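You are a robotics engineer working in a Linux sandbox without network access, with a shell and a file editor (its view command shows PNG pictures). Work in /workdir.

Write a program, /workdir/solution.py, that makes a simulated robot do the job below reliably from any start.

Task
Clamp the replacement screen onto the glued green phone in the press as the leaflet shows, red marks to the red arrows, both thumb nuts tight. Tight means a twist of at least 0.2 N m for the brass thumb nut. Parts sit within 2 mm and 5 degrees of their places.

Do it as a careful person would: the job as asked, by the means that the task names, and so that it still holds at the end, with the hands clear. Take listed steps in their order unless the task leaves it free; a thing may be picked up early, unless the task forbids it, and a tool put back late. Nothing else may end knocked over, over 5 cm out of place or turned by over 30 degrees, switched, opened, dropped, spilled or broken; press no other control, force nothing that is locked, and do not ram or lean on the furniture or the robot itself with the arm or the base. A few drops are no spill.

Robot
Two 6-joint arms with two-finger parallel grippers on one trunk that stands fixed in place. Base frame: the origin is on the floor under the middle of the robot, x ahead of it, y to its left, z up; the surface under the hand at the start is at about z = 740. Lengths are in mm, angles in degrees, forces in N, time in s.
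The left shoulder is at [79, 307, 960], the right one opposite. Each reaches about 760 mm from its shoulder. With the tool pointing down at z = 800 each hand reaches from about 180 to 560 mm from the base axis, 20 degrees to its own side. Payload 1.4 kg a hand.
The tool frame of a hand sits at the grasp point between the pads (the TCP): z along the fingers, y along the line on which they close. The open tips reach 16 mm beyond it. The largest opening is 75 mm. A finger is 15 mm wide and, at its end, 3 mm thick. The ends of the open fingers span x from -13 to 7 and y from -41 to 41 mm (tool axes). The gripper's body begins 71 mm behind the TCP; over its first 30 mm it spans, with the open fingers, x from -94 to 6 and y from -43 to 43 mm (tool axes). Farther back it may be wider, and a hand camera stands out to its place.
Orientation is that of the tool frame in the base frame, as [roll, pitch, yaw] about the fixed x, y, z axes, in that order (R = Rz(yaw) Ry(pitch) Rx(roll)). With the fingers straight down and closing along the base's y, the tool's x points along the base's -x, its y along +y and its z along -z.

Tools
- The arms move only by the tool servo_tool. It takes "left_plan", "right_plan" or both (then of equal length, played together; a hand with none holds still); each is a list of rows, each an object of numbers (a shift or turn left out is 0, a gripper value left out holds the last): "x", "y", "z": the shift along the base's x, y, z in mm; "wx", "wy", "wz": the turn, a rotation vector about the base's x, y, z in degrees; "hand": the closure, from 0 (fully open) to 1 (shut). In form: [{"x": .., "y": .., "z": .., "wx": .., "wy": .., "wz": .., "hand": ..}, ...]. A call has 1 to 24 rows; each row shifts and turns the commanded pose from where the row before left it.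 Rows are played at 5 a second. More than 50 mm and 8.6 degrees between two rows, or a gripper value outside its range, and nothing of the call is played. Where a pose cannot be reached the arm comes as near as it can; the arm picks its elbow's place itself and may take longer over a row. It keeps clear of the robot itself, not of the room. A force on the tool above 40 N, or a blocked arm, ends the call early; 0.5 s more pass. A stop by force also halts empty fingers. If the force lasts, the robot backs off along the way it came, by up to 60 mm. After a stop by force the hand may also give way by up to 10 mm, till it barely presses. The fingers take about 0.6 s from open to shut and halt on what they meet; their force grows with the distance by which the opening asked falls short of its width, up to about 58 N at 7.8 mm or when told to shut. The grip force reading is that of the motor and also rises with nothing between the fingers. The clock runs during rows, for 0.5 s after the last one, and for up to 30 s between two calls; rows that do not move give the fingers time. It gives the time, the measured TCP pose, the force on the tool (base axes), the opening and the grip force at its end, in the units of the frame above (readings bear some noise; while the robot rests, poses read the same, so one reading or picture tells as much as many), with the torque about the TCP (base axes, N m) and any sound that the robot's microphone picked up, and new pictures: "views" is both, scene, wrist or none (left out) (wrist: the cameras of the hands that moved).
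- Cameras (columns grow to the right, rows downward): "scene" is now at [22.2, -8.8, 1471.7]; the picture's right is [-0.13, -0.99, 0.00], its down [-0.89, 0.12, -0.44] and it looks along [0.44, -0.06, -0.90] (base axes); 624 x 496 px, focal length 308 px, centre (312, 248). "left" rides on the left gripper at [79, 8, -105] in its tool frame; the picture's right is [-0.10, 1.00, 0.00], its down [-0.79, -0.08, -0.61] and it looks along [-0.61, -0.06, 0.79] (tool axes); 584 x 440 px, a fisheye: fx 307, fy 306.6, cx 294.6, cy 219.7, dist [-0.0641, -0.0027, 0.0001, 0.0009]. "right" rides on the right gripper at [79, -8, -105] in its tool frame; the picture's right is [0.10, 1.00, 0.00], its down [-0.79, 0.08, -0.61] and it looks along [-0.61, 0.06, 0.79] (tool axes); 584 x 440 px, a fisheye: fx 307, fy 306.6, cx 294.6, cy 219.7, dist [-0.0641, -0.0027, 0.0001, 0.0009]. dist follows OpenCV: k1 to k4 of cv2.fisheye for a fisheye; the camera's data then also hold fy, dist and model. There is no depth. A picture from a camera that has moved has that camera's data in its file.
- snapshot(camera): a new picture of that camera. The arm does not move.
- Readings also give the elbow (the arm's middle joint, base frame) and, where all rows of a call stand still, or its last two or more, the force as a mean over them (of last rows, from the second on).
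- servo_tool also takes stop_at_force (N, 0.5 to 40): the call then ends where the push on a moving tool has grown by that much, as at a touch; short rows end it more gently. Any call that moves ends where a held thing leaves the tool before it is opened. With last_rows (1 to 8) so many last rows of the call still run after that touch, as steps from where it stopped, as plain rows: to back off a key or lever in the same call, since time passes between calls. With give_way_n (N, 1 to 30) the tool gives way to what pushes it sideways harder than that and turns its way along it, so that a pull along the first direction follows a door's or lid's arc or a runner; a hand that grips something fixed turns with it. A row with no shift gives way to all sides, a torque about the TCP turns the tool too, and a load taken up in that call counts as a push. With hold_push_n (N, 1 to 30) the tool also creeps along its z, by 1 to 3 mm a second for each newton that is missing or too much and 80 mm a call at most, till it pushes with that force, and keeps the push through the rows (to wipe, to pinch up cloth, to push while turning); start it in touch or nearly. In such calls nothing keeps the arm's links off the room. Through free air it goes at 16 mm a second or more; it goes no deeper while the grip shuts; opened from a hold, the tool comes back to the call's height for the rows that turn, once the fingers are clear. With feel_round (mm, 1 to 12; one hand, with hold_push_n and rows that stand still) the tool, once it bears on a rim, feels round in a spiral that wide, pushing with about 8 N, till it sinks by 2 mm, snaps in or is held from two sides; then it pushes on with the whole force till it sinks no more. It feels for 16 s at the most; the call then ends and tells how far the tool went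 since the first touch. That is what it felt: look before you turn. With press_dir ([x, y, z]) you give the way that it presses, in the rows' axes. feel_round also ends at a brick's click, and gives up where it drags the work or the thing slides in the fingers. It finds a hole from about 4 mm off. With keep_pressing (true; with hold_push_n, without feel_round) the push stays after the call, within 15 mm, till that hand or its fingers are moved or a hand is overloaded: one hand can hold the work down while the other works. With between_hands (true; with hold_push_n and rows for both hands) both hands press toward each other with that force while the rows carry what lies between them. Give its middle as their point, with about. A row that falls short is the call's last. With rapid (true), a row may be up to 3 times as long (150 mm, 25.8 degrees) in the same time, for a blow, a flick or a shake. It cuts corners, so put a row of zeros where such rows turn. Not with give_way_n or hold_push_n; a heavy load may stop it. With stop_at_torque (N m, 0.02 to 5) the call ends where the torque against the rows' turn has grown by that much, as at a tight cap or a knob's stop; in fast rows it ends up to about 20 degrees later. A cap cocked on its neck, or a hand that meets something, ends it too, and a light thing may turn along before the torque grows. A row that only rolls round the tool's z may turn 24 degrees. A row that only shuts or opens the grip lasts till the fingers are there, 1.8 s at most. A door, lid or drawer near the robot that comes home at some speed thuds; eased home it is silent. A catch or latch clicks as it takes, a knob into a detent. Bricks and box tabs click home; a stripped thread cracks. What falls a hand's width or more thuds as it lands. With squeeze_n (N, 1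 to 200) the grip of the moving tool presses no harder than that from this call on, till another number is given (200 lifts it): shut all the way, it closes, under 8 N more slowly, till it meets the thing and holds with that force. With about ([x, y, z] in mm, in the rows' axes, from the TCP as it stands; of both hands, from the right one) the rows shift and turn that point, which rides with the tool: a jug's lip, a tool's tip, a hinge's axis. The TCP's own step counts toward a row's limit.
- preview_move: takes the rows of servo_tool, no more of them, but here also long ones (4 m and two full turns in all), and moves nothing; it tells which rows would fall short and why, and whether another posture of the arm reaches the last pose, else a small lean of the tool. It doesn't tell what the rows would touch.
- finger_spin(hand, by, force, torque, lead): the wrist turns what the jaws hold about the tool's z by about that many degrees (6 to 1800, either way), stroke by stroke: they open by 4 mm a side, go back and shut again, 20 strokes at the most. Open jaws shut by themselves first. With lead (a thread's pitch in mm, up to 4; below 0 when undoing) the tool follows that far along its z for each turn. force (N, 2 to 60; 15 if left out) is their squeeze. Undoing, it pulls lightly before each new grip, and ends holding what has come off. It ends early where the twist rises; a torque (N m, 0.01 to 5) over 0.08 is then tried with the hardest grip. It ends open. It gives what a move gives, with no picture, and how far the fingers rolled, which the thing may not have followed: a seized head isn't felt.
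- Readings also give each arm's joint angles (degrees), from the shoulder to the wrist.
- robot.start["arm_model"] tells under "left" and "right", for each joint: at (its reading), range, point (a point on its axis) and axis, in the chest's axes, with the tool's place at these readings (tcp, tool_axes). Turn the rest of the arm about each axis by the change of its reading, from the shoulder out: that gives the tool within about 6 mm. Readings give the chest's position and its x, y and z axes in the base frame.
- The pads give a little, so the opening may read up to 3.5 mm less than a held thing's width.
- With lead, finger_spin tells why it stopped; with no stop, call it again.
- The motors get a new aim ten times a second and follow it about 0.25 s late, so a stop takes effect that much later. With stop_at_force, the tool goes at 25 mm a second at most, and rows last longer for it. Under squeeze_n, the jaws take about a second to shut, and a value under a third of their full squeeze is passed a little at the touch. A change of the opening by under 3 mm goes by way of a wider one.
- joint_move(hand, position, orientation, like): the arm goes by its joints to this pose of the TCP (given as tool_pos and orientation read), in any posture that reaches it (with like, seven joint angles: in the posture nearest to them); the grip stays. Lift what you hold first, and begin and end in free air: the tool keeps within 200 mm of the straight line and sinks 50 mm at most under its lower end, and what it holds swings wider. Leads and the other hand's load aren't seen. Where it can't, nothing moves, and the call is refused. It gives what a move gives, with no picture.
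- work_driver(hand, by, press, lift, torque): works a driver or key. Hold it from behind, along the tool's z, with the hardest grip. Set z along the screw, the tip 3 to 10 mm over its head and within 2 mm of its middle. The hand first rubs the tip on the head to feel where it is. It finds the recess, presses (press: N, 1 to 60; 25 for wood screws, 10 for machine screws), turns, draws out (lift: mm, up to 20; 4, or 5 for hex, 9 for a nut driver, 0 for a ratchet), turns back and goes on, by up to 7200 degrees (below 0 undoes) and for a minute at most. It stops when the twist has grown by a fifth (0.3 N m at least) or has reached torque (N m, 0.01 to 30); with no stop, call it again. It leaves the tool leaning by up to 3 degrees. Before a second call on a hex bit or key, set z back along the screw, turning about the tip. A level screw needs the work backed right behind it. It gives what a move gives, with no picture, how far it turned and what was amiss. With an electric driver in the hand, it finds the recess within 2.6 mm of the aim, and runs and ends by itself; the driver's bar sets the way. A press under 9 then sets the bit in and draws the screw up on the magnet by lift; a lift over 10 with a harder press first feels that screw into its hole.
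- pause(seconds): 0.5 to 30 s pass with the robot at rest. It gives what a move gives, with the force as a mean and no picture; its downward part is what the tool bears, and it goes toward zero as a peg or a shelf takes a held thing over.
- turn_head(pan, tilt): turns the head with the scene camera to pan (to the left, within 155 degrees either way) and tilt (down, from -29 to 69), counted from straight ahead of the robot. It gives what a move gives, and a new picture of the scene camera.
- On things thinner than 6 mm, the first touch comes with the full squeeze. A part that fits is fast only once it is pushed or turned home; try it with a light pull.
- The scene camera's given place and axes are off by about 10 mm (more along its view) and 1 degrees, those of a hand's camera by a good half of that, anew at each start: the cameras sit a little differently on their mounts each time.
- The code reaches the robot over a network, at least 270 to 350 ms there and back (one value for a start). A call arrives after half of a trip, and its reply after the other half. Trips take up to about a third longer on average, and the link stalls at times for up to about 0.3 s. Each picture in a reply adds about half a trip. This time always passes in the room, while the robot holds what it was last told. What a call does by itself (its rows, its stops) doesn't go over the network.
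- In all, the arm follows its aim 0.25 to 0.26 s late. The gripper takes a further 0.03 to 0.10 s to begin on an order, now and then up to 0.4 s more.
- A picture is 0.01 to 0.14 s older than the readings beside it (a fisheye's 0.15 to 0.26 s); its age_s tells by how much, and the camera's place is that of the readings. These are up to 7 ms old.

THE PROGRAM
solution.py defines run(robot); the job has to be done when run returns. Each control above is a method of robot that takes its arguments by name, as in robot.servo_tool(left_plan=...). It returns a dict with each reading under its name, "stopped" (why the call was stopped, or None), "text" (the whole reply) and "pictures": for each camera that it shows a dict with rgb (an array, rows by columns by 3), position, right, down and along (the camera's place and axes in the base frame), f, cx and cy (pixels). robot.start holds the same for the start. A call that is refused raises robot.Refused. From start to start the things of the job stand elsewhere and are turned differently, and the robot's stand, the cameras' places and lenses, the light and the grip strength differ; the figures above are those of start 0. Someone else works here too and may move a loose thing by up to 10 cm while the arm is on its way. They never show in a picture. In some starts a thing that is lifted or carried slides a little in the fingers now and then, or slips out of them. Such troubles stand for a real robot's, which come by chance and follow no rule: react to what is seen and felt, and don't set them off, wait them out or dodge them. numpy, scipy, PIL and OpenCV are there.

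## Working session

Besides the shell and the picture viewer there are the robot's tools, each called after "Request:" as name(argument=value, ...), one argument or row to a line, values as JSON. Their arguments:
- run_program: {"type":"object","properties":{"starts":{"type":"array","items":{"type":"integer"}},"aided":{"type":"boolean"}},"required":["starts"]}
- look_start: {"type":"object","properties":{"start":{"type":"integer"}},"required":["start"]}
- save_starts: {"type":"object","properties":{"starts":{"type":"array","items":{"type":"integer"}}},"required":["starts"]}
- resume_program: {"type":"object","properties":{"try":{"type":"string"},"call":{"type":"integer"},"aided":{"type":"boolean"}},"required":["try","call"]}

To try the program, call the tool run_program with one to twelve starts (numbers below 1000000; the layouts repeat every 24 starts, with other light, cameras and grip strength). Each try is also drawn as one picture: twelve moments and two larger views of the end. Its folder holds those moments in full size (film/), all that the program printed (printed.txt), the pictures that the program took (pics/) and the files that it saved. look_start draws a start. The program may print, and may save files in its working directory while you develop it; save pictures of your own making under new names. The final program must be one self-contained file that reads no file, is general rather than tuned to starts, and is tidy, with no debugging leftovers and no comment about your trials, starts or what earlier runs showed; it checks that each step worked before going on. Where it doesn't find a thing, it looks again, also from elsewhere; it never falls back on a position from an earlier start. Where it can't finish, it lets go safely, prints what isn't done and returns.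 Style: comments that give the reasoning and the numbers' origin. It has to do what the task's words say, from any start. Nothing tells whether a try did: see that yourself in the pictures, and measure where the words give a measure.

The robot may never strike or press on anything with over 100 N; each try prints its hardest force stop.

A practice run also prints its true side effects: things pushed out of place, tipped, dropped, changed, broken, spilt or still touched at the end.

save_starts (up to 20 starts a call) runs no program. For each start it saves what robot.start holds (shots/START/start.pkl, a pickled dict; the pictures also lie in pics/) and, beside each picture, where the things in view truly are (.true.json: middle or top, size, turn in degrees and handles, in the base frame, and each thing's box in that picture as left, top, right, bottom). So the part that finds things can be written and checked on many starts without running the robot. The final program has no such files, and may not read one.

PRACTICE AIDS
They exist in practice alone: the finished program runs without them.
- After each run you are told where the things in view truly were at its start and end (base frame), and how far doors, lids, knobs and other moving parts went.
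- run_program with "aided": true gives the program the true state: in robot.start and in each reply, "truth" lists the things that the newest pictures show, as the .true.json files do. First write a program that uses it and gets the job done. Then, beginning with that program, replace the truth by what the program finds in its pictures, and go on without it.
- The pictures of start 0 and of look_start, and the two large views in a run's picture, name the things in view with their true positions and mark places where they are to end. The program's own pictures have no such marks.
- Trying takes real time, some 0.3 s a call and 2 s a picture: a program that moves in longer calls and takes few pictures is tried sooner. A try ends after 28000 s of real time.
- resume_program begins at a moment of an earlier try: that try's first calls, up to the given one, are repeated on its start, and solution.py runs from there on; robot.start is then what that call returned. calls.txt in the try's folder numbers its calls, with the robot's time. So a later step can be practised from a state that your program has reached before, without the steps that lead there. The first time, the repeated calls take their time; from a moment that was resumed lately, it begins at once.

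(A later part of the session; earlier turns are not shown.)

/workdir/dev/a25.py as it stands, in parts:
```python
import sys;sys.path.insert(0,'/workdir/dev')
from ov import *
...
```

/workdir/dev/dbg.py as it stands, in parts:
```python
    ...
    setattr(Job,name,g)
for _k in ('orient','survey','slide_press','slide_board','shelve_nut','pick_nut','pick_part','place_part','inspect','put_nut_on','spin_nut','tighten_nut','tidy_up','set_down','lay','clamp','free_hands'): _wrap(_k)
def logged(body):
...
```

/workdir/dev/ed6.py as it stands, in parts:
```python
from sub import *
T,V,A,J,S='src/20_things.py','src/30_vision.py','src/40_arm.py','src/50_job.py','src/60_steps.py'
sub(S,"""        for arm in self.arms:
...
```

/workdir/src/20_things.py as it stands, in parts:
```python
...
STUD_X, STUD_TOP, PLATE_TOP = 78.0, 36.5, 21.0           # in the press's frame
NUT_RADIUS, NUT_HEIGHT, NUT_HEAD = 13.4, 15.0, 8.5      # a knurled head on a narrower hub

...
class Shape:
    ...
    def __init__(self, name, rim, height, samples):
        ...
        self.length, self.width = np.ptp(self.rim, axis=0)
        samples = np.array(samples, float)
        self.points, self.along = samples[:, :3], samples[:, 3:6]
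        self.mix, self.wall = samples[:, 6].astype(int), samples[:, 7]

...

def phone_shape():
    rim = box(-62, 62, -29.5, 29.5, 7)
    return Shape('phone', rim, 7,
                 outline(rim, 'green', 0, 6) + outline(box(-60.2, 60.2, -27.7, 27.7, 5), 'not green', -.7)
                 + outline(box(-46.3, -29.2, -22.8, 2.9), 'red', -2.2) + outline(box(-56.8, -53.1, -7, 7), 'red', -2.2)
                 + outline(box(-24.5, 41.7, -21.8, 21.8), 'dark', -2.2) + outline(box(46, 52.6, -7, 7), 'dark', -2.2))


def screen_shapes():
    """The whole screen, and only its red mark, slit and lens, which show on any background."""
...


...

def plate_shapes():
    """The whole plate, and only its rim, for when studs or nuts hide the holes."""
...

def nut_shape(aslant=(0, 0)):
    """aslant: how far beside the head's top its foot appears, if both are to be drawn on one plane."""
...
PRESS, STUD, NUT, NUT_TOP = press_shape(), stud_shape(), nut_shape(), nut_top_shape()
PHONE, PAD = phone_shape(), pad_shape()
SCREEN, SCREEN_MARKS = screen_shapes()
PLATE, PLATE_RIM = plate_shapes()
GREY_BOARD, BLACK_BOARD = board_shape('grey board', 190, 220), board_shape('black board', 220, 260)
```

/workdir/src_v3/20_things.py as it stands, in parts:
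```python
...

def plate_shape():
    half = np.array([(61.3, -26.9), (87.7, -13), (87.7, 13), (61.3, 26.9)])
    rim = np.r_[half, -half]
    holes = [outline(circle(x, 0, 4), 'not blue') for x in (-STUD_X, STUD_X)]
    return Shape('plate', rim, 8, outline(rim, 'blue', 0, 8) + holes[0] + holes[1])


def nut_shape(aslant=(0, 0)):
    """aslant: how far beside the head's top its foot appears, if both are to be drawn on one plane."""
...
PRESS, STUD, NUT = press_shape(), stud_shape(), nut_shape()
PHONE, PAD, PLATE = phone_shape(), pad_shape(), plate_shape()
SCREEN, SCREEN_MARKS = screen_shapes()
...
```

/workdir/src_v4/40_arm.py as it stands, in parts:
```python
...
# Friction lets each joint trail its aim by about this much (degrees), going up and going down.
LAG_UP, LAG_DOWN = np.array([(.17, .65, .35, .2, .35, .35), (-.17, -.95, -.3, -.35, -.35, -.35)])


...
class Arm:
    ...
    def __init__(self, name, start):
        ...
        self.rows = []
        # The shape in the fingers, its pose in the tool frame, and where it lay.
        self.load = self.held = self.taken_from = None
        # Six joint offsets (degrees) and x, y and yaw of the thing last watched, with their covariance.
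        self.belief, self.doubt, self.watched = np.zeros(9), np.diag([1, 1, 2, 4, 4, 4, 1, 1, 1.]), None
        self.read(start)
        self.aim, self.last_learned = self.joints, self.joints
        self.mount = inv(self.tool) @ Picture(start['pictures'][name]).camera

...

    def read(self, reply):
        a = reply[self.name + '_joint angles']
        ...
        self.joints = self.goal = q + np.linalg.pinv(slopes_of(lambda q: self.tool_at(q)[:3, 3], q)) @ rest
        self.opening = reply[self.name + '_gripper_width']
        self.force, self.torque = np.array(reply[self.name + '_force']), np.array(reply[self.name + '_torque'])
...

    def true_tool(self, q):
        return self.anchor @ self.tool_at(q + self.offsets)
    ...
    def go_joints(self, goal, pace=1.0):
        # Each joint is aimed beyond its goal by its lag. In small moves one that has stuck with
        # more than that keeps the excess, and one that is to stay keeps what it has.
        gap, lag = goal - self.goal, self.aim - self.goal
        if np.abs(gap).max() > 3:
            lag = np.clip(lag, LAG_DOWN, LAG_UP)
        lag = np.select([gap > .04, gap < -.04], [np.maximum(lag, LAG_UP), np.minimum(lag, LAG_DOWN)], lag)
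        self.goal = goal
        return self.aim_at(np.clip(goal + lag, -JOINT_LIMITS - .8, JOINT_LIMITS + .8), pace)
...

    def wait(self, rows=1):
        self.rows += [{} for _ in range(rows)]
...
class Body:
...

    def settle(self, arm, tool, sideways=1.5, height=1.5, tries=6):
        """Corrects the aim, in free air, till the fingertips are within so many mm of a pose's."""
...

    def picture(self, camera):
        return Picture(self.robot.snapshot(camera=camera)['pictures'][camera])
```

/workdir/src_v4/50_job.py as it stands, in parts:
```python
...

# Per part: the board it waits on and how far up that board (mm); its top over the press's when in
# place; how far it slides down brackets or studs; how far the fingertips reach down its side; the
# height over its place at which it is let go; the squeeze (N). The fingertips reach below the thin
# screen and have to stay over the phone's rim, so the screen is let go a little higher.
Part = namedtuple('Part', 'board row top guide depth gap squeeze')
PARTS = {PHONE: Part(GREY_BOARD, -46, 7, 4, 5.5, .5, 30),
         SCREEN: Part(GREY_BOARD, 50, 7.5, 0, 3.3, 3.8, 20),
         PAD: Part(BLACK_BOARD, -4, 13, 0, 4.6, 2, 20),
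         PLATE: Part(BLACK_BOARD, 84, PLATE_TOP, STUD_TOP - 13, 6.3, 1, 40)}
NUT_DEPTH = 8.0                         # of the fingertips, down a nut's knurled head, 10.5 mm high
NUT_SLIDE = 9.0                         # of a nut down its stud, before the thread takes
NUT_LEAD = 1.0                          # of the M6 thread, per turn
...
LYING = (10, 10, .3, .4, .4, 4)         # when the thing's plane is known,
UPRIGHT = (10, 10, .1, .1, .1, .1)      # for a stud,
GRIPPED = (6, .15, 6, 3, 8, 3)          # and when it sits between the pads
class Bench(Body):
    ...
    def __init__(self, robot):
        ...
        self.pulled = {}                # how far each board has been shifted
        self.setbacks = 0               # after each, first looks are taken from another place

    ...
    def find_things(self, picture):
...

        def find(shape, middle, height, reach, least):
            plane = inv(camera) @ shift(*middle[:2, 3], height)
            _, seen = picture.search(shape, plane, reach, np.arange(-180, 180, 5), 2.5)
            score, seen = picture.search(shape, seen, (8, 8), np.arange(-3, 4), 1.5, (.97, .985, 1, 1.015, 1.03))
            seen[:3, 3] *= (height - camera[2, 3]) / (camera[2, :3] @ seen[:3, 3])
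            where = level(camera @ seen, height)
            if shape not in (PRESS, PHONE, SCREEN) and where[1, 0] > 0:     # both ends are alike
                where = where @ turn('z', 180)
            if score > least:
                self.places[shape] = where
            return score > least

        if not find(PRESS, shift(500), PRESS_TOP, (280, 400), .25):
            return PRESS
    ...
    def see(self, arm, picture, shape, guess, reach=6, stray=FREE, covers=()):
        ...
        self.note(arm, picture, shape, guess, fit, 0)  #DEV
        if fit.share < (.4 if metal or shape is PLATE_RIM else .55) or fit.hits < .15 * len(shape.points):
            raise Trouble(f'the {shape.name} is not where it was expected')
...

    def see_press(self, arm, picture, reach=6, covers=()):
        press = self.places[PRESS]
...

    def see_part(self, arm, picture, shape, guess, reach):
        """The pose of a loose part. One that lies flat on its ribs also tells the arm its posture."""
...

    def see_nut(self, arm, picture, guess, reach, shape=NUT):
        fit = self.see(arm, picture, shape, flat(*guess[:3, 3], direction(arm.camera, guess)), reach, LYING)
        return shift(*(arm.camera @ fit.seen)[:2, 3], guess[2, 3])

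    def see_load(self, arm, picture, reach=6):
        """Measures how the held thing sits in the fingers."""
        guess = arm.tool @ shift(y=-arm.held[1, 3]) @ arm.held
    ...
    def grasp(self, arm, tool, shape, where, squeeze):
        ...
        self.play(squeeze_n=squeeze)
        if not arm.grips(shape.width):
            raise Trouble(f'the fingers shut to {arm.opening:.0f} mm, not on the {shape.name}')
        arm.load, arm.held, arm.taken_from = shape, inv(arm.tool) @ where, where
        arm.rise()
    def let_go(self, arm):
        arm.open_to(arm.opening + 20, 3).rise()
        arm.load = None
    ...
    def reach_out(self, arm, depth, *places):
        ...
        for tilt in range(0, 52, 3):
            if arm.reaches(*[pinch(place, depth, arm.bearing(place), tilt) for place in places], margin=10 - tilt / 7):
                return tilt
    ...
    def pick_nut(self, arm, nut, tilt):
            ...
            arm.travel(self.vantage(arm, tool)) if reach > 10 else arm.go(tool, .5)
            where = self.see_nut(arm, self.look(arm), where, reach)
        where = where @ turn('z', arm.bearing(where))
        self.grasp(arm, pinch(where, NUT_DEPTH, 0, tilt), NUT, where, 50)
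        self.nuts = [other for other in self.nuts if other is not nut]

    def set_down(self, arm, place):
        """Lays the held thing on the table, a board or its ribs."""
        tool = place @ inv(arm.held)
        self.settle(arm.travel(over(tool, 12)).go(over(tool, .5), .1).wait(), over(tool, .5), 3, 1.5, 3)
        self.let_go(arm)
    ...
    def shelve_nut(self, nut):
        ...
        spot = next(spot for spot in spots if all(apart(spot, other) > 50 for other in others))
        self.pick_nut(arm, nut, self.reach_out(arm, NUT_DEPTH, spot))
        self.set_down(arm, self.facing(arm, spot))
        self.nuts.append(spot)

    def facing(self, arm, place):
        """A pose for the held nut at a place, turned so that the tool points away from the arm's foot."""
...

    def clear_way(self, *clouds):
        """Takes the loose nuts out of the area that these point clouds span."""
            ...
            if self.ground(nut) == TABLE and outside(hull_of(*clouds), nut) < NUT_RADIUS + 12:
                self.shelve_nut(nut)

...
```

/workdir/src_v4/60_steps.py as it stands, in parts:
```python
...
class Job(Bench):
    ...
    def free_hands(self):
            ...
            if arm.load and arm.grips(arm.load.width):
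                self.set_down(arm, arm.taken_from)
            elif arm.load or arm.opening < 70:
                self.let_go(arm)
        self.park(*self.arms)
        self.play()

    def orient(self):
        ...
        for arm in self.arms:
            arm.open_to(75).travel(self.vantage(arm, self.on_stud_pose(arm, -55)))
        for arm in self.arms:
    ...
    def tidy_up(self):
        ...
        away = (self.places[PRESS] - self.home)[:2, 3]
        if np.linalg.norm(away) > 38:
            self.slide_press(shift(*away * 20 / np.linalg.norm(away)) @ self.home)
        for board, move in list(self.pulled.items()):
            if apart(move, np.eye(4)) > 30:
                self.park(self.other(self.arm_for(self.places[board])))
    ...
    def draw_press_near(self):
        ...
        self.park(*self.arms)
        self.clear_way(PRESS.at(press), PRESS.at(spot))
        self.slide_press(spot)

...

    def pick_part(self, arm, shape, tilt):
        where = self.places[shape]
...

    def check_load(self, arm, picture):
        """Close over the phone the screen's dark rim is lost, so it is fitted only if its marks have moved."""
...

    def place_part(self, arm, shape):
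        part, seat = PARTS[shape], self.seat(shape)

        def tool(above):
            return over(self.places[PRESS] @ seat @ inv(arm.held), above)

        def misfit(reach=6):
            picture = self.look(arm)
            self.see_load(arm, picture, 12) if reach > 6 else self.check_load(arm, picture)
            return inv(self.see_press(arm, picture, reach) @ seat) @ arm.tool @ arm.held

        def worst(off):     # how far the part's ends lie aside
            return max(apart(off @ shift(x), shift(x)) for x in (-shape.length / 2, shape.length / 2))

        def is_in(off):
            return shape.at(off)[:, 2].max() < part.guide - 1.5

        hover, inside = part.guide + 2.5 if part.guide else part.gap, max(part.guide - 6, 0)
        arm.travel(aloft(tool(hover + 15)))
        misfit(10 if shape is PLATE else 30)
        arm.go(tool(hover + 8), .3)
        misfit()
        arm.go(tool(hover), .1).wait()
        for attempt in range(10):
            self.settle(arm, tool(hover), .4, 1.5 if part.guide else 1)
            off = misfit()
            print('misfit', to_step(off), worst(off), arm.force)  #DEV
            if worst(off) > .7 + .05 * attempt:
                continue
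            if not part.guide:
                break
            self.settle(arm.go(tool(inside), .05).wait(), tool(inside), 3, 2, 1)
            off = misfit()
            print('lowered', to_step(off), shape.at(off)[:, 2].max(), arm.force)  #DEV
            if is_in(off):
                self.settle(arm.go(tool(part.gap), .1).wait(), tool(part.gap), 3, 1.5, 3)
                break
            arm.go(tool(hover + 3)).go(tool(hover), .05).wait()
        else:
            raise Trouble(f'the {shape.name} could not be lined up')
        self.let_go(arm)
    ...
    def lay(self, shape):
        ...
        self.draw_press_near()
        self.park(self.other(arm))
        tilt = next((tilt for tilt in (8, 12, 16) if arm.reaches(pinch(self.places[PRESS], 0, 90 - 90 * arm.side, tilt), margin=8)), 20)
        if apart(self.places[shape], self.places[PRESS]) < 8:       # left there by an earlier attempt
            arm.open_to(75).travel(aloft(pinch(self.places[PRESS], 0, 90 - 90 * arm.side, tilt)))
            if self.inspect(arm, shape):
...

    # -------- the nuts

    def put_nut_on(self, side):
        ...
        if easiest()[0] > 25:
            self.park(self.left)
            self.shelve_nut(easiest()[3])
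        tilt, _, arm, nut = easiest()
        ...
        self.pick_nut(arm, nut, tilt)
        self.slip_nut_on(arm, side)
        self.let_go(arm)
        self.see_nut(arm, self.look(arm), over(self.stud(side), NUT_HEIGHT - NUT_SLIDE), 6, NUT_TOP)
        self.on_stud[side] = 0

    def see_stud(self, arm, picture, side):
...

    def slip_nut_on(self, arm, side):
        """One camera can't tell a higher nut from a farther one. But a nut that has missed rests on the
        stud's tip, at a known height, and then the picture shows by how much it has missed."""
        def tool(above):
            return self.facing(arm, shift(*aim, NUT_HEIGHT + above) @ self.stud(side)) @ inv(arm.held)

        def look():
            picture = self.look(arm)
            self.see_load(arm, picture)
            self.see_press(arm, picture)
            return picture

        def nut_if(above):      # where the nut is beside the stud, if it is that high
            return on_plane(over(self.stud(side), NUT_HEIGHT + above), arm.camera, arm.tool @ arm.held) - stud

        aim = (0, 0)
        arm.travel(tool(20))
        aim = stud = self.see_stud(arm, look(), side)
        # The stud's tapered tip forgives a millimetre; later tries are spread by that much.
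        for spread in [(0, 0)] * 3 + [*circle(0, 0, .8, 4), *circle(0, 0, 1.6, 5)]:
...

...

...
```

```bash
cd /workdir; grep -v "see#\|settle" runs/038_start11/log.txt | sed 's/TRUTH.*plate\([^;]*\); nut\([^;]*\);.*/T plate \1 nut \2/' | cut -c1-330
```

```text
tilt 0
== pick_nut ['right', [360.0, -109.0, 755.0], 0] call 5 t 378.4
  T plate  450,-42,771 -89 t0 nut  359,-115,747 -97 t0
BEFORE (0, 2) [0.36 1.94]
  !call 22 servo_tool None ['the right tool went since the first touch: [-0.3, -0.7, 0.1]']
AFTER sunk 1.951029756601315 [3.07 4.43] [9.91 8.82] [ 3.4  1.7 10.4] 19.599999999999966
  T plate  450,-42,771 -89 t0 nut  455,-115,798 -104 t5
BEFORE (2, 0) [1.54 0.38]
  !call 34 servo_tool None ['the right tool went since the first touch: [-0.2, -0.2, -0.9]']
AFTER sunk 11.667007294201312 [-7.26 -4.83] [-1.   -0.92] [ 3.1  2.8 10.3] 19.600000000000023
  T plate  450,-42,771 -89 t0 nut  451,-119,789 -109 t0
BEFORE (0, -2) [-3.62 -2.86]
  !call 46 servo_tool None ['the right tool went since the first touch: [-0.2, -0.3, -0.7]']
AFTER sunk 11.271338295135251 [-8.2  -4.26] [-1.42 -0.32] [2.6 3.7 6.6] 21.600000000000023
  T plate  448,-45,771 -91 t0 nut  447,-123,789 -112 t0
BEFORE (-2, 0) [-3.93 -3.94]
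  !call 58 servo_tool None ['the right tool went since the first touch: [-0.1, -0.2, -0.8]']
AFTER sunk 11.130316422386045 [-7.93 -3.49] [-1.31  0.63] [3.2 4.5 8.4] 21.400000000000034
  T plate  443,-46,771 -93 t0 nut  439,-124,789 -110 t0
BEFORE (0, 0) [ 1.27 -0.9 ]
  !call 68 servo_tool None ['the right tool went since the first touch: [-0.1, -0.2, -0.9]']
AFTER sunk 12.096272620361674 [-7.25 -4.99] [-0.88 -1.14] [ 1.6  4.1 10.4] 19.300000000000068
  T plate  443,-46,771 -93 t0 nut  439,-124,789 -111 t0
BEFORE (2, 2) [1.85 2.99]
  !call 80 servo_tool None ['the right tool went since the first touch: [-0.4, -0.5, 0.3]']
AFTER sunk 8.159217520717561 [1.83 3.09] [8.41 7.39] [2.5 1.6 9.9] 19.200000000000045
  T plate  443,-46,771 -93 t0 nut  446,-118,793 -110 t3
BEFORE (-2, -2) [-2.68 -3.03]
  !call 91 servo_tool None ['the right tool went since the first touch: [-0.4, -0.7, 0.1]']
AFTER sunk 3.3285280319187223 [ 0.84 -0.6 ] [7.72 3.87] [ 1.1  1.6 10.7] 19.300000000000068
  T plate  443,-46,771 -93 t0 nut  441,-124,798 -110 t4
BEFORE (0, 2) [0.23 1.16]
  !call 99 servo_tool stopped in row 18 (right hand): it sank and bears again, or is held from two sides; the commanded pose is now the measured one ['the right tool went since the first touch: [0.3, -1.3, -8.5]', 'stopped in row 18 (right hand): it sank and bears again, or is held from two sides; the commanded pose is now the m
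AFTER sunk 10.68711008683772 [-6.53 -4.68] [-0.6  -1.04] [ 0.6 -0.3 -0.2] 5.100000000000023
  T plate  443,-46,771 -93 t0 nut  439,-124,789 -110 t0
BEFORE (2, 0) [2.24 0.79]
  !call 110 servo_tool None ['the right tool went since the first touch: [0.9, -2.2, 0.1]']
AFTER sunk 2.599376079696526 [ 2.88 -1.81] [9.43 2.12] [3.3 2.  5.1] 18.799999999999955
  T plate  443,-46,771 -93 t0 nut  443,-125,798 -111 t3
BEFORE (0, -2) [ 0.56 -3.13]
  !call 120 servo_tool stopped in row 24 (right hand): it sank and bears again, or is held from two sides; the commanded pose is now the measured one ['the right tool went since the first touch: [0.6, 2.6, -8.8]', 'stopped in row 24 (right hand): it sank and bears again, or is held from two sides; the commanded pose is now the m
AFTER sunk 10.446744197365206 [-6.54 -4.47] [-0.6  -0.76] [ 1.   0.5 -0.1] 10.900000000000091
  T plate  443,-46,771 -93 t0 nut  439,-124,789 -110 t0
BEFORE (-2, 0) [-2.11  0.79]
  !call 130 servo_tool stopped in row 24 (right hand): it sank and bears again, or is held from two sides; the commanded pose is now the measured one ['the right tool went since the first touch: [0.9, -2.2, -8.8]', 'stopped in row 24 (right hand): it sank and bears again, or is held from two sides; the commanded pose is now the 
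AFTER sunk 10.950498132753978 [-6.62 -5.52] [-0.39 -1.61] [ 0.9 -0.8  0.6] 20.399999999999977
  T plate  443,-46,771 -93 t0 nut  439,-124,789 -110 t0
```

```bash
cd /workdir && cat > dev/p41.py <<'E'
import sys;sys.path.insert(0,'/workdir/dev')
from sub import *
T,A,J,S='src/20_things.py','src/40_arm.py','src/50_job.py','src/60_steps.py'
# ---- things
sub(T,"13.4, 15.0, 8.5 ","13.4, 15.0, 9.0 ")
sub(T,"        samples = np.array(samples, float)\n","        self.samples = samples = np.array(samples, float)\n")
cut(T,"def phone_shape","def screen_shapes",'''def phone_shape():
    rim = box(-62.2, 61.8, -29.5, 29.5, 7)
    return Shape('phone', rim, 7,
                 outline(rim, 'green', 0, 6) + outline(box(-60.4, 60, -27.7, 27.7, 5), 'not green', -.7)
                 + outline(box(-46.5, -29.4, -22.8, 2.9), 'red', -2.2) + outline(box(-57, -53.3, -7, 7), 'red', -2.2)
                 + outline(box(-24.7, 41.5, -21.8, 21.8), 'dark', -2.2) + outline(box(45.8, 52.4, -7, 7), 'dark', -2.2))


''')
cut(T,"def plate_shapes","def nut_shape",'''def plate_shape():
    half = np.array([(61.3, -26.9), (87.7, -13), (87.7, 13), (61.3, 26.9)])
    rim = np.r_[half, -half]
    holes = [outline(circle(x, 0, 4), 'not blue') for x in (-STUD_X, STUD_X)]
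    return Shape('plate', rim, 8, outline(rim, 'blue', 0, 8) + holes[0] + holes[1])


''')
sub(T,"PHONE, PAD = phone_shape(), pad_shape()","PHONE, PAD, PLATE = phone_shape(), pad_shape(), plate_shape()")
sub(T,"PLATE, PLATE_RIM = plate_shapes()\n","")
# ---- arm
sub(A,"np.array([(.17, .65, .35, .2, .35, .35), (-.17, -.95, -.3, -.35, -.35, -.35)])\n",
 "np.array([(.2, .7, .3, .28, .38, .35), (-.2, -1.05, -.25, -.3, -.38, -.35)])\n"
 "SCATTER = .12                           # degrees by which a joint that slips stops short or beyond\n"
 "FOLD = np.array([0, -.49, 1, -.51, 0, 0])       # the bend of the elbow that moves the tool least\n")
sub(A,'''        # The shape in the fingers, its pose in the tool frame, and where it lay.
        self.load = self.held = self.taken_from = None''','''        # The shape in the fingers, its pose in the tool frame, and the tool's pose as it was taken.
        self.load = self.held = self.taken_at = None''')
sub(A,'''        self.read(start)
        self.aim, self.last_learned = self.joints, self.joints
''','''        self.aim = self.joints = self.last_learned = self.posture(start)
        self.read(start)
''')
cut(A,"    def read(self, reply)","        self.opening =",'''    def posture(self, reply):
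        a = reply[self.name + '_joint angles']
        q = np.array([-self.side * a[0], a[1], a[3], a[4], self.side * (90 - a[5]), -self.side * a[6]])
        # The angles come in tenths of a degree, nearly 1 mm at the tool; its place is read finer.
        rest = reply[self.name + '_tool_pos'] - self.tool_at(q)[:3, 3]
        return q + np.linalg.pinv(self.levers(q)) @ rest

    def read(self, reply):
        q = self.posture(reply)
        # The readings scatter by up to 0.8 mm at the tool, which on a stretched arm is a degree of
        # FOLD. Within that, the elbow is taken to be where its aim and its friction leave it.
        likely, most = np.clip(self.joints, self.aim - LAG_UP, self.aim - LAG_DOWN), .8 / np.linalg.norm(self.levers(q) @ FOLD)
        self.joints = self.goal = q + .8 * np.clip((likely - q)[2], -most, most) * FOLD
''')
sub(A,'''    def true_tool(self, q):''','''    def levers(self, q):
        """How far each joint shifts the tool, in mm a degree."""
        return slopes_of(lambda q: self.tool_at(q)[:3, 3], q)

    def lowered(self, q, by):
        """The posture in which the shoulder alone has lowered the tool by so many mm."""
        return q - (0, by / self.levers(q)[2, 1], 0, 0, 0, 0)

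    def true_tool(self, q):''')
sub(A,'''        # Each joint is aimed beyond its goal by its lag. In small moves one that has stuck with
        # more than that keeps the excess, and one that is to stay keeps what it has.
        gap, lag = goal - self.goal, self.aim - self.goal
        if np.abs(gap).max() > 3:
            lag = np.clip(lag, LAG_DOWN, LAG_UP)
        lag = np.select([gap > .04, gap < -.04], [np.maximum(lag, LAG_UP), np.minimum(lag, LAG_DOWN)], lag)
''','''        # Each joint is aimed beyond its goal by its lag. In small moves one that has stuck with
        # more than that keeps some of the excess, and one that is to stay keeps what it has.
        gap, lag = goal - self.goal, self.aim - self.goal
        if np.abs(gap).max() > 3:
            lag = np.clip(lag, LAG_DOWN, LAG_UP)
        lag = np.select([gap > .02, gap < -.02], [np.clip(lag, LAG_UP, 2 * LAG_UP), np.clip(lag, 2 * LAG_DOWN, LAG_DOWN)], lag)
''')
sub(A,'''    def wait(self, rows=1):''','''    def sink(self, by):
        """Lowers the tool by the shoulder alone. The other joints are eased, so that friction holds them."""
        goal = self.lowered(self.joints, by)
        self.goal, aim = goal, np.where(goal == self.joints, (self.aim + goal) / 2, goal + LAG_UP)
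        return self.aim_at(aim, .07)

    def wait(self, rows=1):''')
cut(A,"    def settle(","    def picture(",'''    def nudge(self, arm, error):
        """Queues one correction, unless all is within its limit. error: a posture's errors over their limits."""
        now, slopes = error(arm.joints), slopes_of(error, arm.joints)
        if np.abs(now).max() < 1:
            return False

        def plan(used):     # each joint that moves adds its scatter, so as few as will do are moved
            moved = slopes * used
            step = np.linalg.solve(moved.T @ moved + .05 * np.eye(6), moved.T @ now)
            rest = now - moved @ step
            return (max(np.abs(rest).max(), .75), rest @ rest + np.square(moved * SCATTER).sum()), step

        step = min((plan(used) for used in itertools.product((0, 1), repeat=6) if any(used)), key=lambda plan: plan[0])[1]
        arm.go_joints(arm.joints - step)
        return True

    def settle(self, arm, tool, sideways=1.5, height=1.5, tries=6):
        """Corrects the aim, in free air, till the fingertips are within so many mm of a pose's."""
        def error(q):       # a turn about the vertical counts by what it does 60 mm away, a tilt by 30
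            now = arm.true_tool(q)
            off = np.r_[carry(now, FINGERTIP) - carry(tool, FINGERTIP), to_step(now @ inv(tool))[3:]]
            return off / (sideways, sideways, height, 2 * height, 2 * height, sideways)

        self.play()
        while tries and self.nudge(arm, error):
            arm.wait()
            self.play()
            tries -= 1

    def bear_down(self, arm, **options):
        """Lets the robot lower the tool till it pushes with 3 N; the soft wrist yields to more."""
        plan = {arm.name + '_plan': [{}] * 12}
        self.take(self.robot.servo_tool(**plan, hold_push_n=3, press_dir=[0, 0, -1], **options))
        arm.aim = arm.joints

''')
# ---- bench
cut(J,"# Per part:","NUT_SLIDE",'''# Per part: the board it waits on and how far up that board (mm); its top over the press's when in
# place; how far it slides down brackets or studs; how far the fingertips reach down its side; the
# height over its place at which it is let go, which keeps the fingertips 4 mm over the part
# below, so that they neither drag it nor touch the glue; the squeeze (N).
Part = namedtuple('Part', 'board row top guide depth gap squeeze')
PARTS = {PHONE: Part(GREY_BOARD, -46, 7, 4, 5.5, .5, 30),
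         SCREEN: Part(GREY_BOARD, 50, 7.5, 0, 3.4, 6.8, 20),
         PAD: Part(BLACK_BOARD, -4, 13, 0, 4.6, 4, 20),
         PLATE: Part(BLACK_BOARD, 84, PLATE_TOP, STUD_TOP - 13, 6.3, 3.5, 40)}
NUT_DEPTH = NUT_HEAD - 1                # of the fingertips, down a nut's knurled head
''')
sub(J,'''UPRIGHT = (10''','''LOOSE_NUT = (10, 10, 1.5, .4, .4, 4)    # for a nut far from where the arm has learned its posture,
UPRIGHT = (10''')
sub(J,'''        def find(shape, middle, height, reach, least):
            plane = inv(camera) @ shift(*middle[:2, 3], height)
            _, seen = picture.search(shape, plane, reach, np.arange(-180, 180, 5), 2.5)
            score, seen = picture.search(shape, seen,''','''        def find(shape, middle, height, reach, least):
            plane = inv(camera) @ shift(*middle[:2, 3], height)
            pattern = self.press_seen_from(camera, True) if shape is PRESS else shape
            _, seen = picture.search(pattern, plane, reach, np.arange(-180, 180, 5), 2.5)
            score, seen = picture.search(pattern, seen,''')
sub(J,'''            if shape not in (PRESS, PHONE, SCREEN) and where[1, 0] > 0:     # both ends are alike
                where = where @ turn('z', 180)
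''','''            if shape not in (PRESS, PHONE, SCREEN) and where[1, 0] > 0:     # both ends are alike
                where = where @ turn('z', 180)
            if shape is PRESS and self.stack and where[:2, 0] @ middle[:2, 0] < 0:      # its arrows may be hidden
                where = where @ turn('z', 180)
''')
sub(J,'''        if not find(PRESS, shift(500), PRESS_TOP, (280, 400), .25):''',
'''        if not find(PRESS, self.places.get(PRESS, shift(500)), PRESS_TOP, (160, 160) if self.stack else (280, 400), .25):''')
sub(J,"fit.share < (.4 if metal or shape is PLATE_RIM else .55) or fit.hits < .15 * len(shape.points):","fit.share < (.4 if metal else .55) or fit.hits < min(.15 * len(shape.points), 20):")
cut(J,"    def see_press(","    def see_part(",'''    def press_seen_from(self, camera, with_plate):
        """The press, less the edges that the parts in it hide. The plate helps to find it, but has play."""
        if not self.stack:
            return PRESS
        eye = (inv(self.places[PRESS]) @ camera)[:3, 3]

        def shadow(points):
            return (points - eye)[:, :2] * eye[2] / (eye[2] - points[:, 2:])

        areas = [hull_of(shadow(shape.at(seat))) for shape, seat in self.stack.items()]
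        samples = PRESS.samples[[all(outside(area, shift(*spot)) > 1.2 for area in areas) for spot in shadow(PRESS.points)]]
        if with_plate and PLATE in self.stack:
            samples = np.r_[samples, np.c_[carry(self.stack[PLATE], PLATE.points), PLATE.samples[:, 3:]]]
        return Shape(PRESS.name, PRESS.rim, PRESS.height, samples)

    def see_press(self, arm, picture, reach=6):
        """Gives the press's pose. An arm's own idea of a place is off by up to 15 mm, so it is tied to it."""
        press = self.places[PRESS]
        covers = [arm.load.at(arm.tool @ arm.held)] if arm.load else []
        covers += [NUT.at(over(self.stud(side), self.nut_top(side))) for side in self.on_stud if reach <= 10]
        fit = self.see(arm, picture, self.press_seen_from(arm.camera, reach > 10), press, reach, covers=covers)
        if reach <= 10 or PLATE not in self.stack:
            arm.learn(PRESS, fit, PRESS_TOP)
        seen = arm.camera @ fit.seen
        arm.anchor = shift(*(press - seen)[:2, 3]) @ arm.anchor
        self.places[PRESS] = flat(*press[:3, 3], yaw_of(seen))
        return self.see_press(arm, picture) if reach > 10 and self.stack else arm.camera @ fit.seen

''')
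cut(J,"    def see_nut(","    def see_load(",'''    def see_nut(self, arm, picture, guess, reach, shape=NUT):
        guess = flat(*guess[:3, 3], direction(arm.camera, guess))
        fit = self.see(arm, picture, shape, guess, reach, LOOSE_NUT if shape is NUT else LYING)
        return shift(*(arm.camera @ fit.seen)[:3, 3])

''')
sub(J,"arm.load, arm.held, arm.taken_from = shape, inv(arm.tool) @ where, where","arm.load, arm.held, arm.taken_at = shape, inv(arm.tool) @ where, tool")
sub(J,"arm.open_to(arm.opening + 20, 3).rise()","arm.open_to(arm.opening + 25, 3).rise()")
sub(J,"margin=10 - tilt / 7):","margin=10 - tilt / 12):")
sub(J,'''            where = self.see_nut(arm, self.look(arm), where, reach)
        where = where @ turn('z', arm.bearing(where))
        self.grasp(arm, pinch(where, NUT_DEPTH, 0, tilt), NUT, where, 50)''','''            where = self.see_nut(arm, self.look(arm), level(where, nut[2, 3]), reach)
        where = where @ turn('z', arm.bearing(where))
        # Tilted fingers touch with their near corner, which has to come abreast of the nut's middle.
        self.grasp(arm, pinch(where @ shift(5 * np.sin(np.radians(tilt))), NUT_DEPTH, 0, tilt), NUT, where, 50)''')
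sub(J,'''    def set_down(self, arm, place):
        """Lays the held thing on the table, a board or its ribs."""
        tool = place @ inv(arm.held)
''','''    def set_down(self, arm, tool):
        """Lays the held thing on the table, a board or its ribs."""
''')
sub(J,"self.set_down(arm, self.facing(arm, spot))","self.set_down(arm, self.holding_nut_at(arm, spot))")
cut(J,"    def facing(","    def clear_way(",'''    def holding_nut_at(self, arm, place):
        """The tool pose that brings the held nut to a place and points away from the arm's foot."""
        return place @ turn('z', arm.bearing(place) - yaw_of(inv(arm.held)) - 180) @ inv(arm.held)

''')
# ---- steps
sub(S,"self.set_down(arm, arm.taken_from)","self.set_down(arm, arm.taken_at)")
sub(S,"self.vantage(arm, self.on_stud_pose(arm, -55)))","self.vantage(arm, shift(y=35 * arm.side) @ self.on_stud_pose(arm, -55)))")
sub(S,'''        if np.linalg.norm(away) > 38:
''','''        if np.linalg.norm(away) > 38:
            self.park(*self.arms)
            self.play()
''')
sub(S,'''        self.park(*self.arms)
        self.clear_way(PRESS.at(press), PRESS.at(spot))
''','''        self.clear_way(PRESS.at(press), PRESS.at(spot))
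''')
sub(J,'''        self.pick_nut(arm, nut, self.reach_out(arm, NUT_DEPTH, spot))
''','''        self.park(self.other(arm))
        self.play()
        self.pick_nut(arm, nut, self.reach_out(arm, NUT_DEPTH, spot))
''')
sub(S,'''            self.park(self.left)
            self.shelve_nut''','''            self.shelve_nut''')
cut(S,"    def pick_part(","    def check_load(",'''    def ribs_of(self, shape):
        """The pose of a part that waits on its ribs."""
        return self.places[PARTS[shape].board] @ shift(0, PARTS[shape].row, RIB_TOP - BOARD_TOP + shape.height)

    def crowding(self, shape, where):
        """By how many mm the ground under the fingers is too high for a grip across a part at this place."""
        fingers = [where @ shift(y=side * (shape.width / 2 + 7)) for side in (-1, 1)]
        return max(0, *[self.ground(finger) - finger[2, 3] + min(shape.height - 2, 2) for finger in fingers])

    def pick_part(self, arm, shape, grip):
        """grip: gives the tool pose for a part's pose, or None. Tells whether there was one."""
        where = self.places[shape]
        arm.open_to(75)
        for above, reach in ((60, 45), (14, 6), (0, 0)):
            tool = grip(where)
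            if tool is None:
                return False
            if above:
                arm.travel(self.vantage(arm, over(tool, above))) if reach > 10 else arm.go(over(tool, above), .5)
                self.places[shape] = where = self.see_part(arm, self.look(arm), shape, where, reach)
        self.grasp(arm, tool, shape, where, PARTS[shape].squeeze)
        return True

    def put_back(self, arm, shape):
        """Takes a part that has strayed with whatever grip is in reach, and lays it on its ribs again."""
        spots = [self.ribs_of(shape) @ turn('z', by) for by in (0, 15, -15, 30, -30)]
        spots = [spot for spot in spots if self.grip_on(arm, shape, spot, 12) is not None] or spots
        options = itertools.product((0, 180), (0, 6, -6, 12, -12), range(0, 41, 8), (0, 5, -5, 10, -10, 15, -15))
        options = sorted(options, key=lambda option: option[0] / 20 + abs(option[1]) + abs(option[2] - 12) / 2 + 3 * abs(option[3]))
        ends = []

        def grip(where):
            favoured = (0, 15, -15, 30, -30)[self.misses.count(shape) % 5]
            along = min(range(-30, 31, 15), key=lambda x: 20 * round(self.crowding(shape, where @ shift(x))) + abs(x - favoured))
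            for end, twist, tilt, lean in options:      # the raised finger too must reach down the part's side
                depth = PARTS[shape].depth + shape.width / 2 * abs(np.tan(np.radians(lean)))
                hold = pinch(shift(along), depth, 90 - 90 * arm.side + end + twist, tilt, lean)
                ends[:] = [spot @ hold for spot in spots if arm.reaches(spot @ hold)] if arm.reaches(where @ hold) else []
                if ends:
                    return where @ hold

        if not self.pick_part(arm, shape, grip):
            raise Trouble(f'the {shape.name} lies out of reach')
        self.set_down(arm, ends[0])
        self.places[shape] = level(ends[0] @ arm.held)

''')
sub(J,'''        self.setbacks = 0 ''','''        self.misses = []                # the shapes on which the fingers have failed to shut
        self.setbacks = 0 ''')
sub(J,'''        if not arm.grips(shape.width):
''','''        if not arm.grips(shape.width):
            self.misses.append(shape)
''')
cut(S,"    def place_part(","    # -------- the nuts",'''    def place_part(self, arm, shape):
        """Lines the held part up by pictures of it and the press, lowers it and lets it go."""
        part, seat = PARTS[shape], self.seat(shape)

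        def tool(above):
            return over(self.places[PRESS] @ seat @ inv(arm.held), above)

        def misfit(reach=6):
            picture = self.look(arm)
            self.see_load(arm, picture, 12) if reach > 6 else self.check_load(arm, picture)
            return inv(self.see_press(arm, picture, reach) @ seat) @ arm.tool @ arm.held

        def off(q):
            return to_step(inv(tool(0) @ arm.held) @ arm.true_tool(q) @ arm.held)

        def error(q):       # what has guides must be in line as it enters them, on the shoulder's arc
            height = off(q)[2]
            x, y, _, *turns = off(arm.lowered(q, height - part.guide) if part.guide else q)
            return np.array([x, y, height - hover, *turns]) / (play, play, 1.5, 1.3, 1, play)

        arm.travel(aloft(tool(part.guide + 20)))
        misfit(10 if shape is PLATE else 30)
        tips = [FINGERTIP + (x, y, 0) for x in (-5.5, 5.5) for y in (-shape.width / 2, shape.width / 2)]
        gap = part.gap + max(0, -carry(inv(arm.held), tips)[:, 2].min() - part.depth)
        hover = part.guide + 4 if part.guide else gap
        arm.go(tool(hover + 8), .3)
        misfit()
        arm.go(tool(hover), .1)
        for attempt in range(30):
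            play = (.35 if shape is PHONE else .5) + .02 * attempt      # the brackets leave 0.5 mm
            seen = misfit()
            print('misfit', to_step(seen), error(arm.joints), arm.force, arm.aim - arm.joints)  #DEV
            if self.nudge(arm, error):
                continue
            if not part.guide:
                break
            arm.sink(off(arm.joints)[2] - max(part.guide - 6, 0))
            seen = misfit()
            print('lowered', to_step(seen), shape.at(seen)[:, 2].max(), arm.force)  #DEV
            if shape.at(seen)[:, 2].max() < part.guide - 1.5:
                if seen[2, 3] > gap + 2:
                    self.settle(arm.go(tool(gap), .1).wait(), tool(gap), 3, 1.5, 3)
                arm.slacken()
                break
            arm.go(tool(hover + 3)).go(tool(hover), .05)
        else:
            raise Trouble(f'the {shape.name} could not be lined up')
        self.let_go(arm)

    def inspect(self, arm, shape):
        """Whether a part sits within 2 mm and 5 degrees of its place; only then it counts as in the press."""
        picture, seat = self.look(arm), self.seat(shape)
        self.stack[shape] = seat
        try:
            press = self.see_press(arm, picture, 10)
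        finally:
            del self.stack[shape]
        fit = self.see(arm, picture, *((SCREEN_MARKS, press @ seat, 8, LYING) if shape is SCREEN else (shape, press @ seat, 8)))
        off = inv(press @ seat) @ arm.camera @ fit.seen
        print('RESULT', shape.name, to_step(off))  #DEV
        if apart(off, np.eye(4)) < 2 and off[2, 3] < 2.5 and max(tilt_of(off), abs(yaw_of(off))) < 5:
            self.stack[shape] = seat @ level(off, 0)
        return shape in self.stack

    def lay(self, shape):
        board = PARTS[shape].board
        arm = self.arm_for(self.places[board])
        self.draw_press_near()
        self.park(self.other(arm))
        press, yaw = self.places[PRESS], 90 - 90 * arm.side
        tilt = next((tilt for tilt in (8, 12, 16) if arm.reaches(pinch(press, 0, yaw, tilt), margin=8)), 20)

        def is_seated(shape):
            return self.inspect(arm.open_to(75).travel(aloft(pinch(press, 0, yaw, tilt))), shape)

        def grip(where):
            strayed = apart(where, self.ribs_of(shape)) > 25
            if not strayed or (self.crowding(shape, where) < 1 and shape not in self.misses):
                return self.grip_on(arm, shape, where, tilt)

        if apart(self.places[shape], press) < 8 and is_seated(shape):       # left there by an earlier attempt
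            return
        if shape is PLATE and self.setbacks:        # if it has fallen, it may have knocked the pad aside
            if cv2.intersectConvexConvex(hull_of(PLATE.at(self.places[PLATE])), hull_of(PRESS.at(press)))[0]:
                self.put_back(arm, PLATE)
            if not is_seated(PAD):
                raise Trouble('the pad has been shifted')
        for _ in range(4):
            if self.pick_part(arm, shape, grip):
                self.place_part(arm, shape)
                if not self.inspect(arm, shape):
                    raise Trouble(f'the {shape.name} has not settled in its place')
                return
            move = self.pull_for(shape)
            if apart(self.places[shape], self.ribs_of(shape)) > 25 or tilt_of(self.places[shape]) > 3 or not move[:2, 3].any():
                self.put_back(arm, shape)
            else:
                self.clear_way(board.at(self.places[board]), board.at(move @ self.places[board]))
                self.slide_board(board, move)
        raise Trouble(f'the {shape.name} lies out of reach')

''')
sub(S,'''        self.slip_nut_on(arm, side)
        self.let_go(arm)
        self.see_nut(arm, self.look(arm), over(self.stud(side), NUT_HEIGHT - NUT_SLIDE), 6, NUT_TOP)
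''','''        self.slip_nut_on(arm, side)
        picture = self.look(arm)
        self.see_press(arm, picture, 20)
        self.see_nut(arm, picture, over(self.stud(side), NUT_HEIGHT - NUT_SLIDE), 4, NUT_TOP)
''')
cut(S,"    def slip_nut_on(","    def on_nut(",'''    def slip_nut_on(self, arm, side):
        """One camera can't tell a higher nut from a farther one, so the last 3 mm are felt for."""
        def tool(above):
            return self.holding_nut_at(arm, shift(*aim, NUT_HEIGHT + above) @ self.stud(side))

        def sunk():
            return (tool(0) - arm.tool)[2, 3]

        def look(reach=6):
            picture = self.look(arm)
            self.see_load(arm, picture, 8)
            self.see_press(arm, picture, reach)
            return picture

        aim = (0, 0)
        arm.travel(tool(20))
        stud = self.see_stud(arm, look(25), side)
        for spread in [(0, 0), (0, 0), *circle(0, 0, 1.5, 5)]:
            aim = stud + spread
            arm.go(tool(6), .2)
            look()
            self.settle(arm, tool(5), .7, 2, 4)
            self.bear_down(arm)
            print('rest', sunk(), arm.force)  #DEV
            if sunk() < 6:      # it rests on the stud's tip, which tells how high it sits in the fingers
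                arm.held = inv(arm.tool) @ over(arm.tool @ arm.held, sunk())
                self.bear_down(arm, feel_round=12)
            look()
            # It also sinks if its hub slides down beside the stud, but then it is 8 mm aside.
            beside = on_plane(over(self.stud(side), NUT_HEIGHT - NUT_SLIDE), arm.camera, arm.tool @ arm.held) - stud
            print('hop', sunk(), beside, arm.force)  #DEV
            if sunk() > 6 and np.linalg.norm(beside) < 3.5:
                self.let_go(arm)
            arm.rise()
            self.play()
            self.retake_aim(arm)
            if not arm.load:
                return
        raise Trouble('a nut would not go onto its stud')

''')
E
python dev/p41.py && sed -i 's/taken_from/taken_at/g' dev/dbg.py && sed -i "s/'set_down','lay'/'set_down','put_back','lay'/" dev/dbg.py && dev/build.sh && grep -n "facing\|PLATE_RIM\|agree(" src/*.py
```

```text
src/30_vision.py:50:        facing = ((inv(seen)[:3, 3] - shape.points) * np.cross(shape.along, (0, 0, 1))).sum(1) > 0
src/30_vision.py:52:        wall_px = facing * np.abs(((self.pixels(carry(seen, foot)) - top_px) * normal).sum(1))
```

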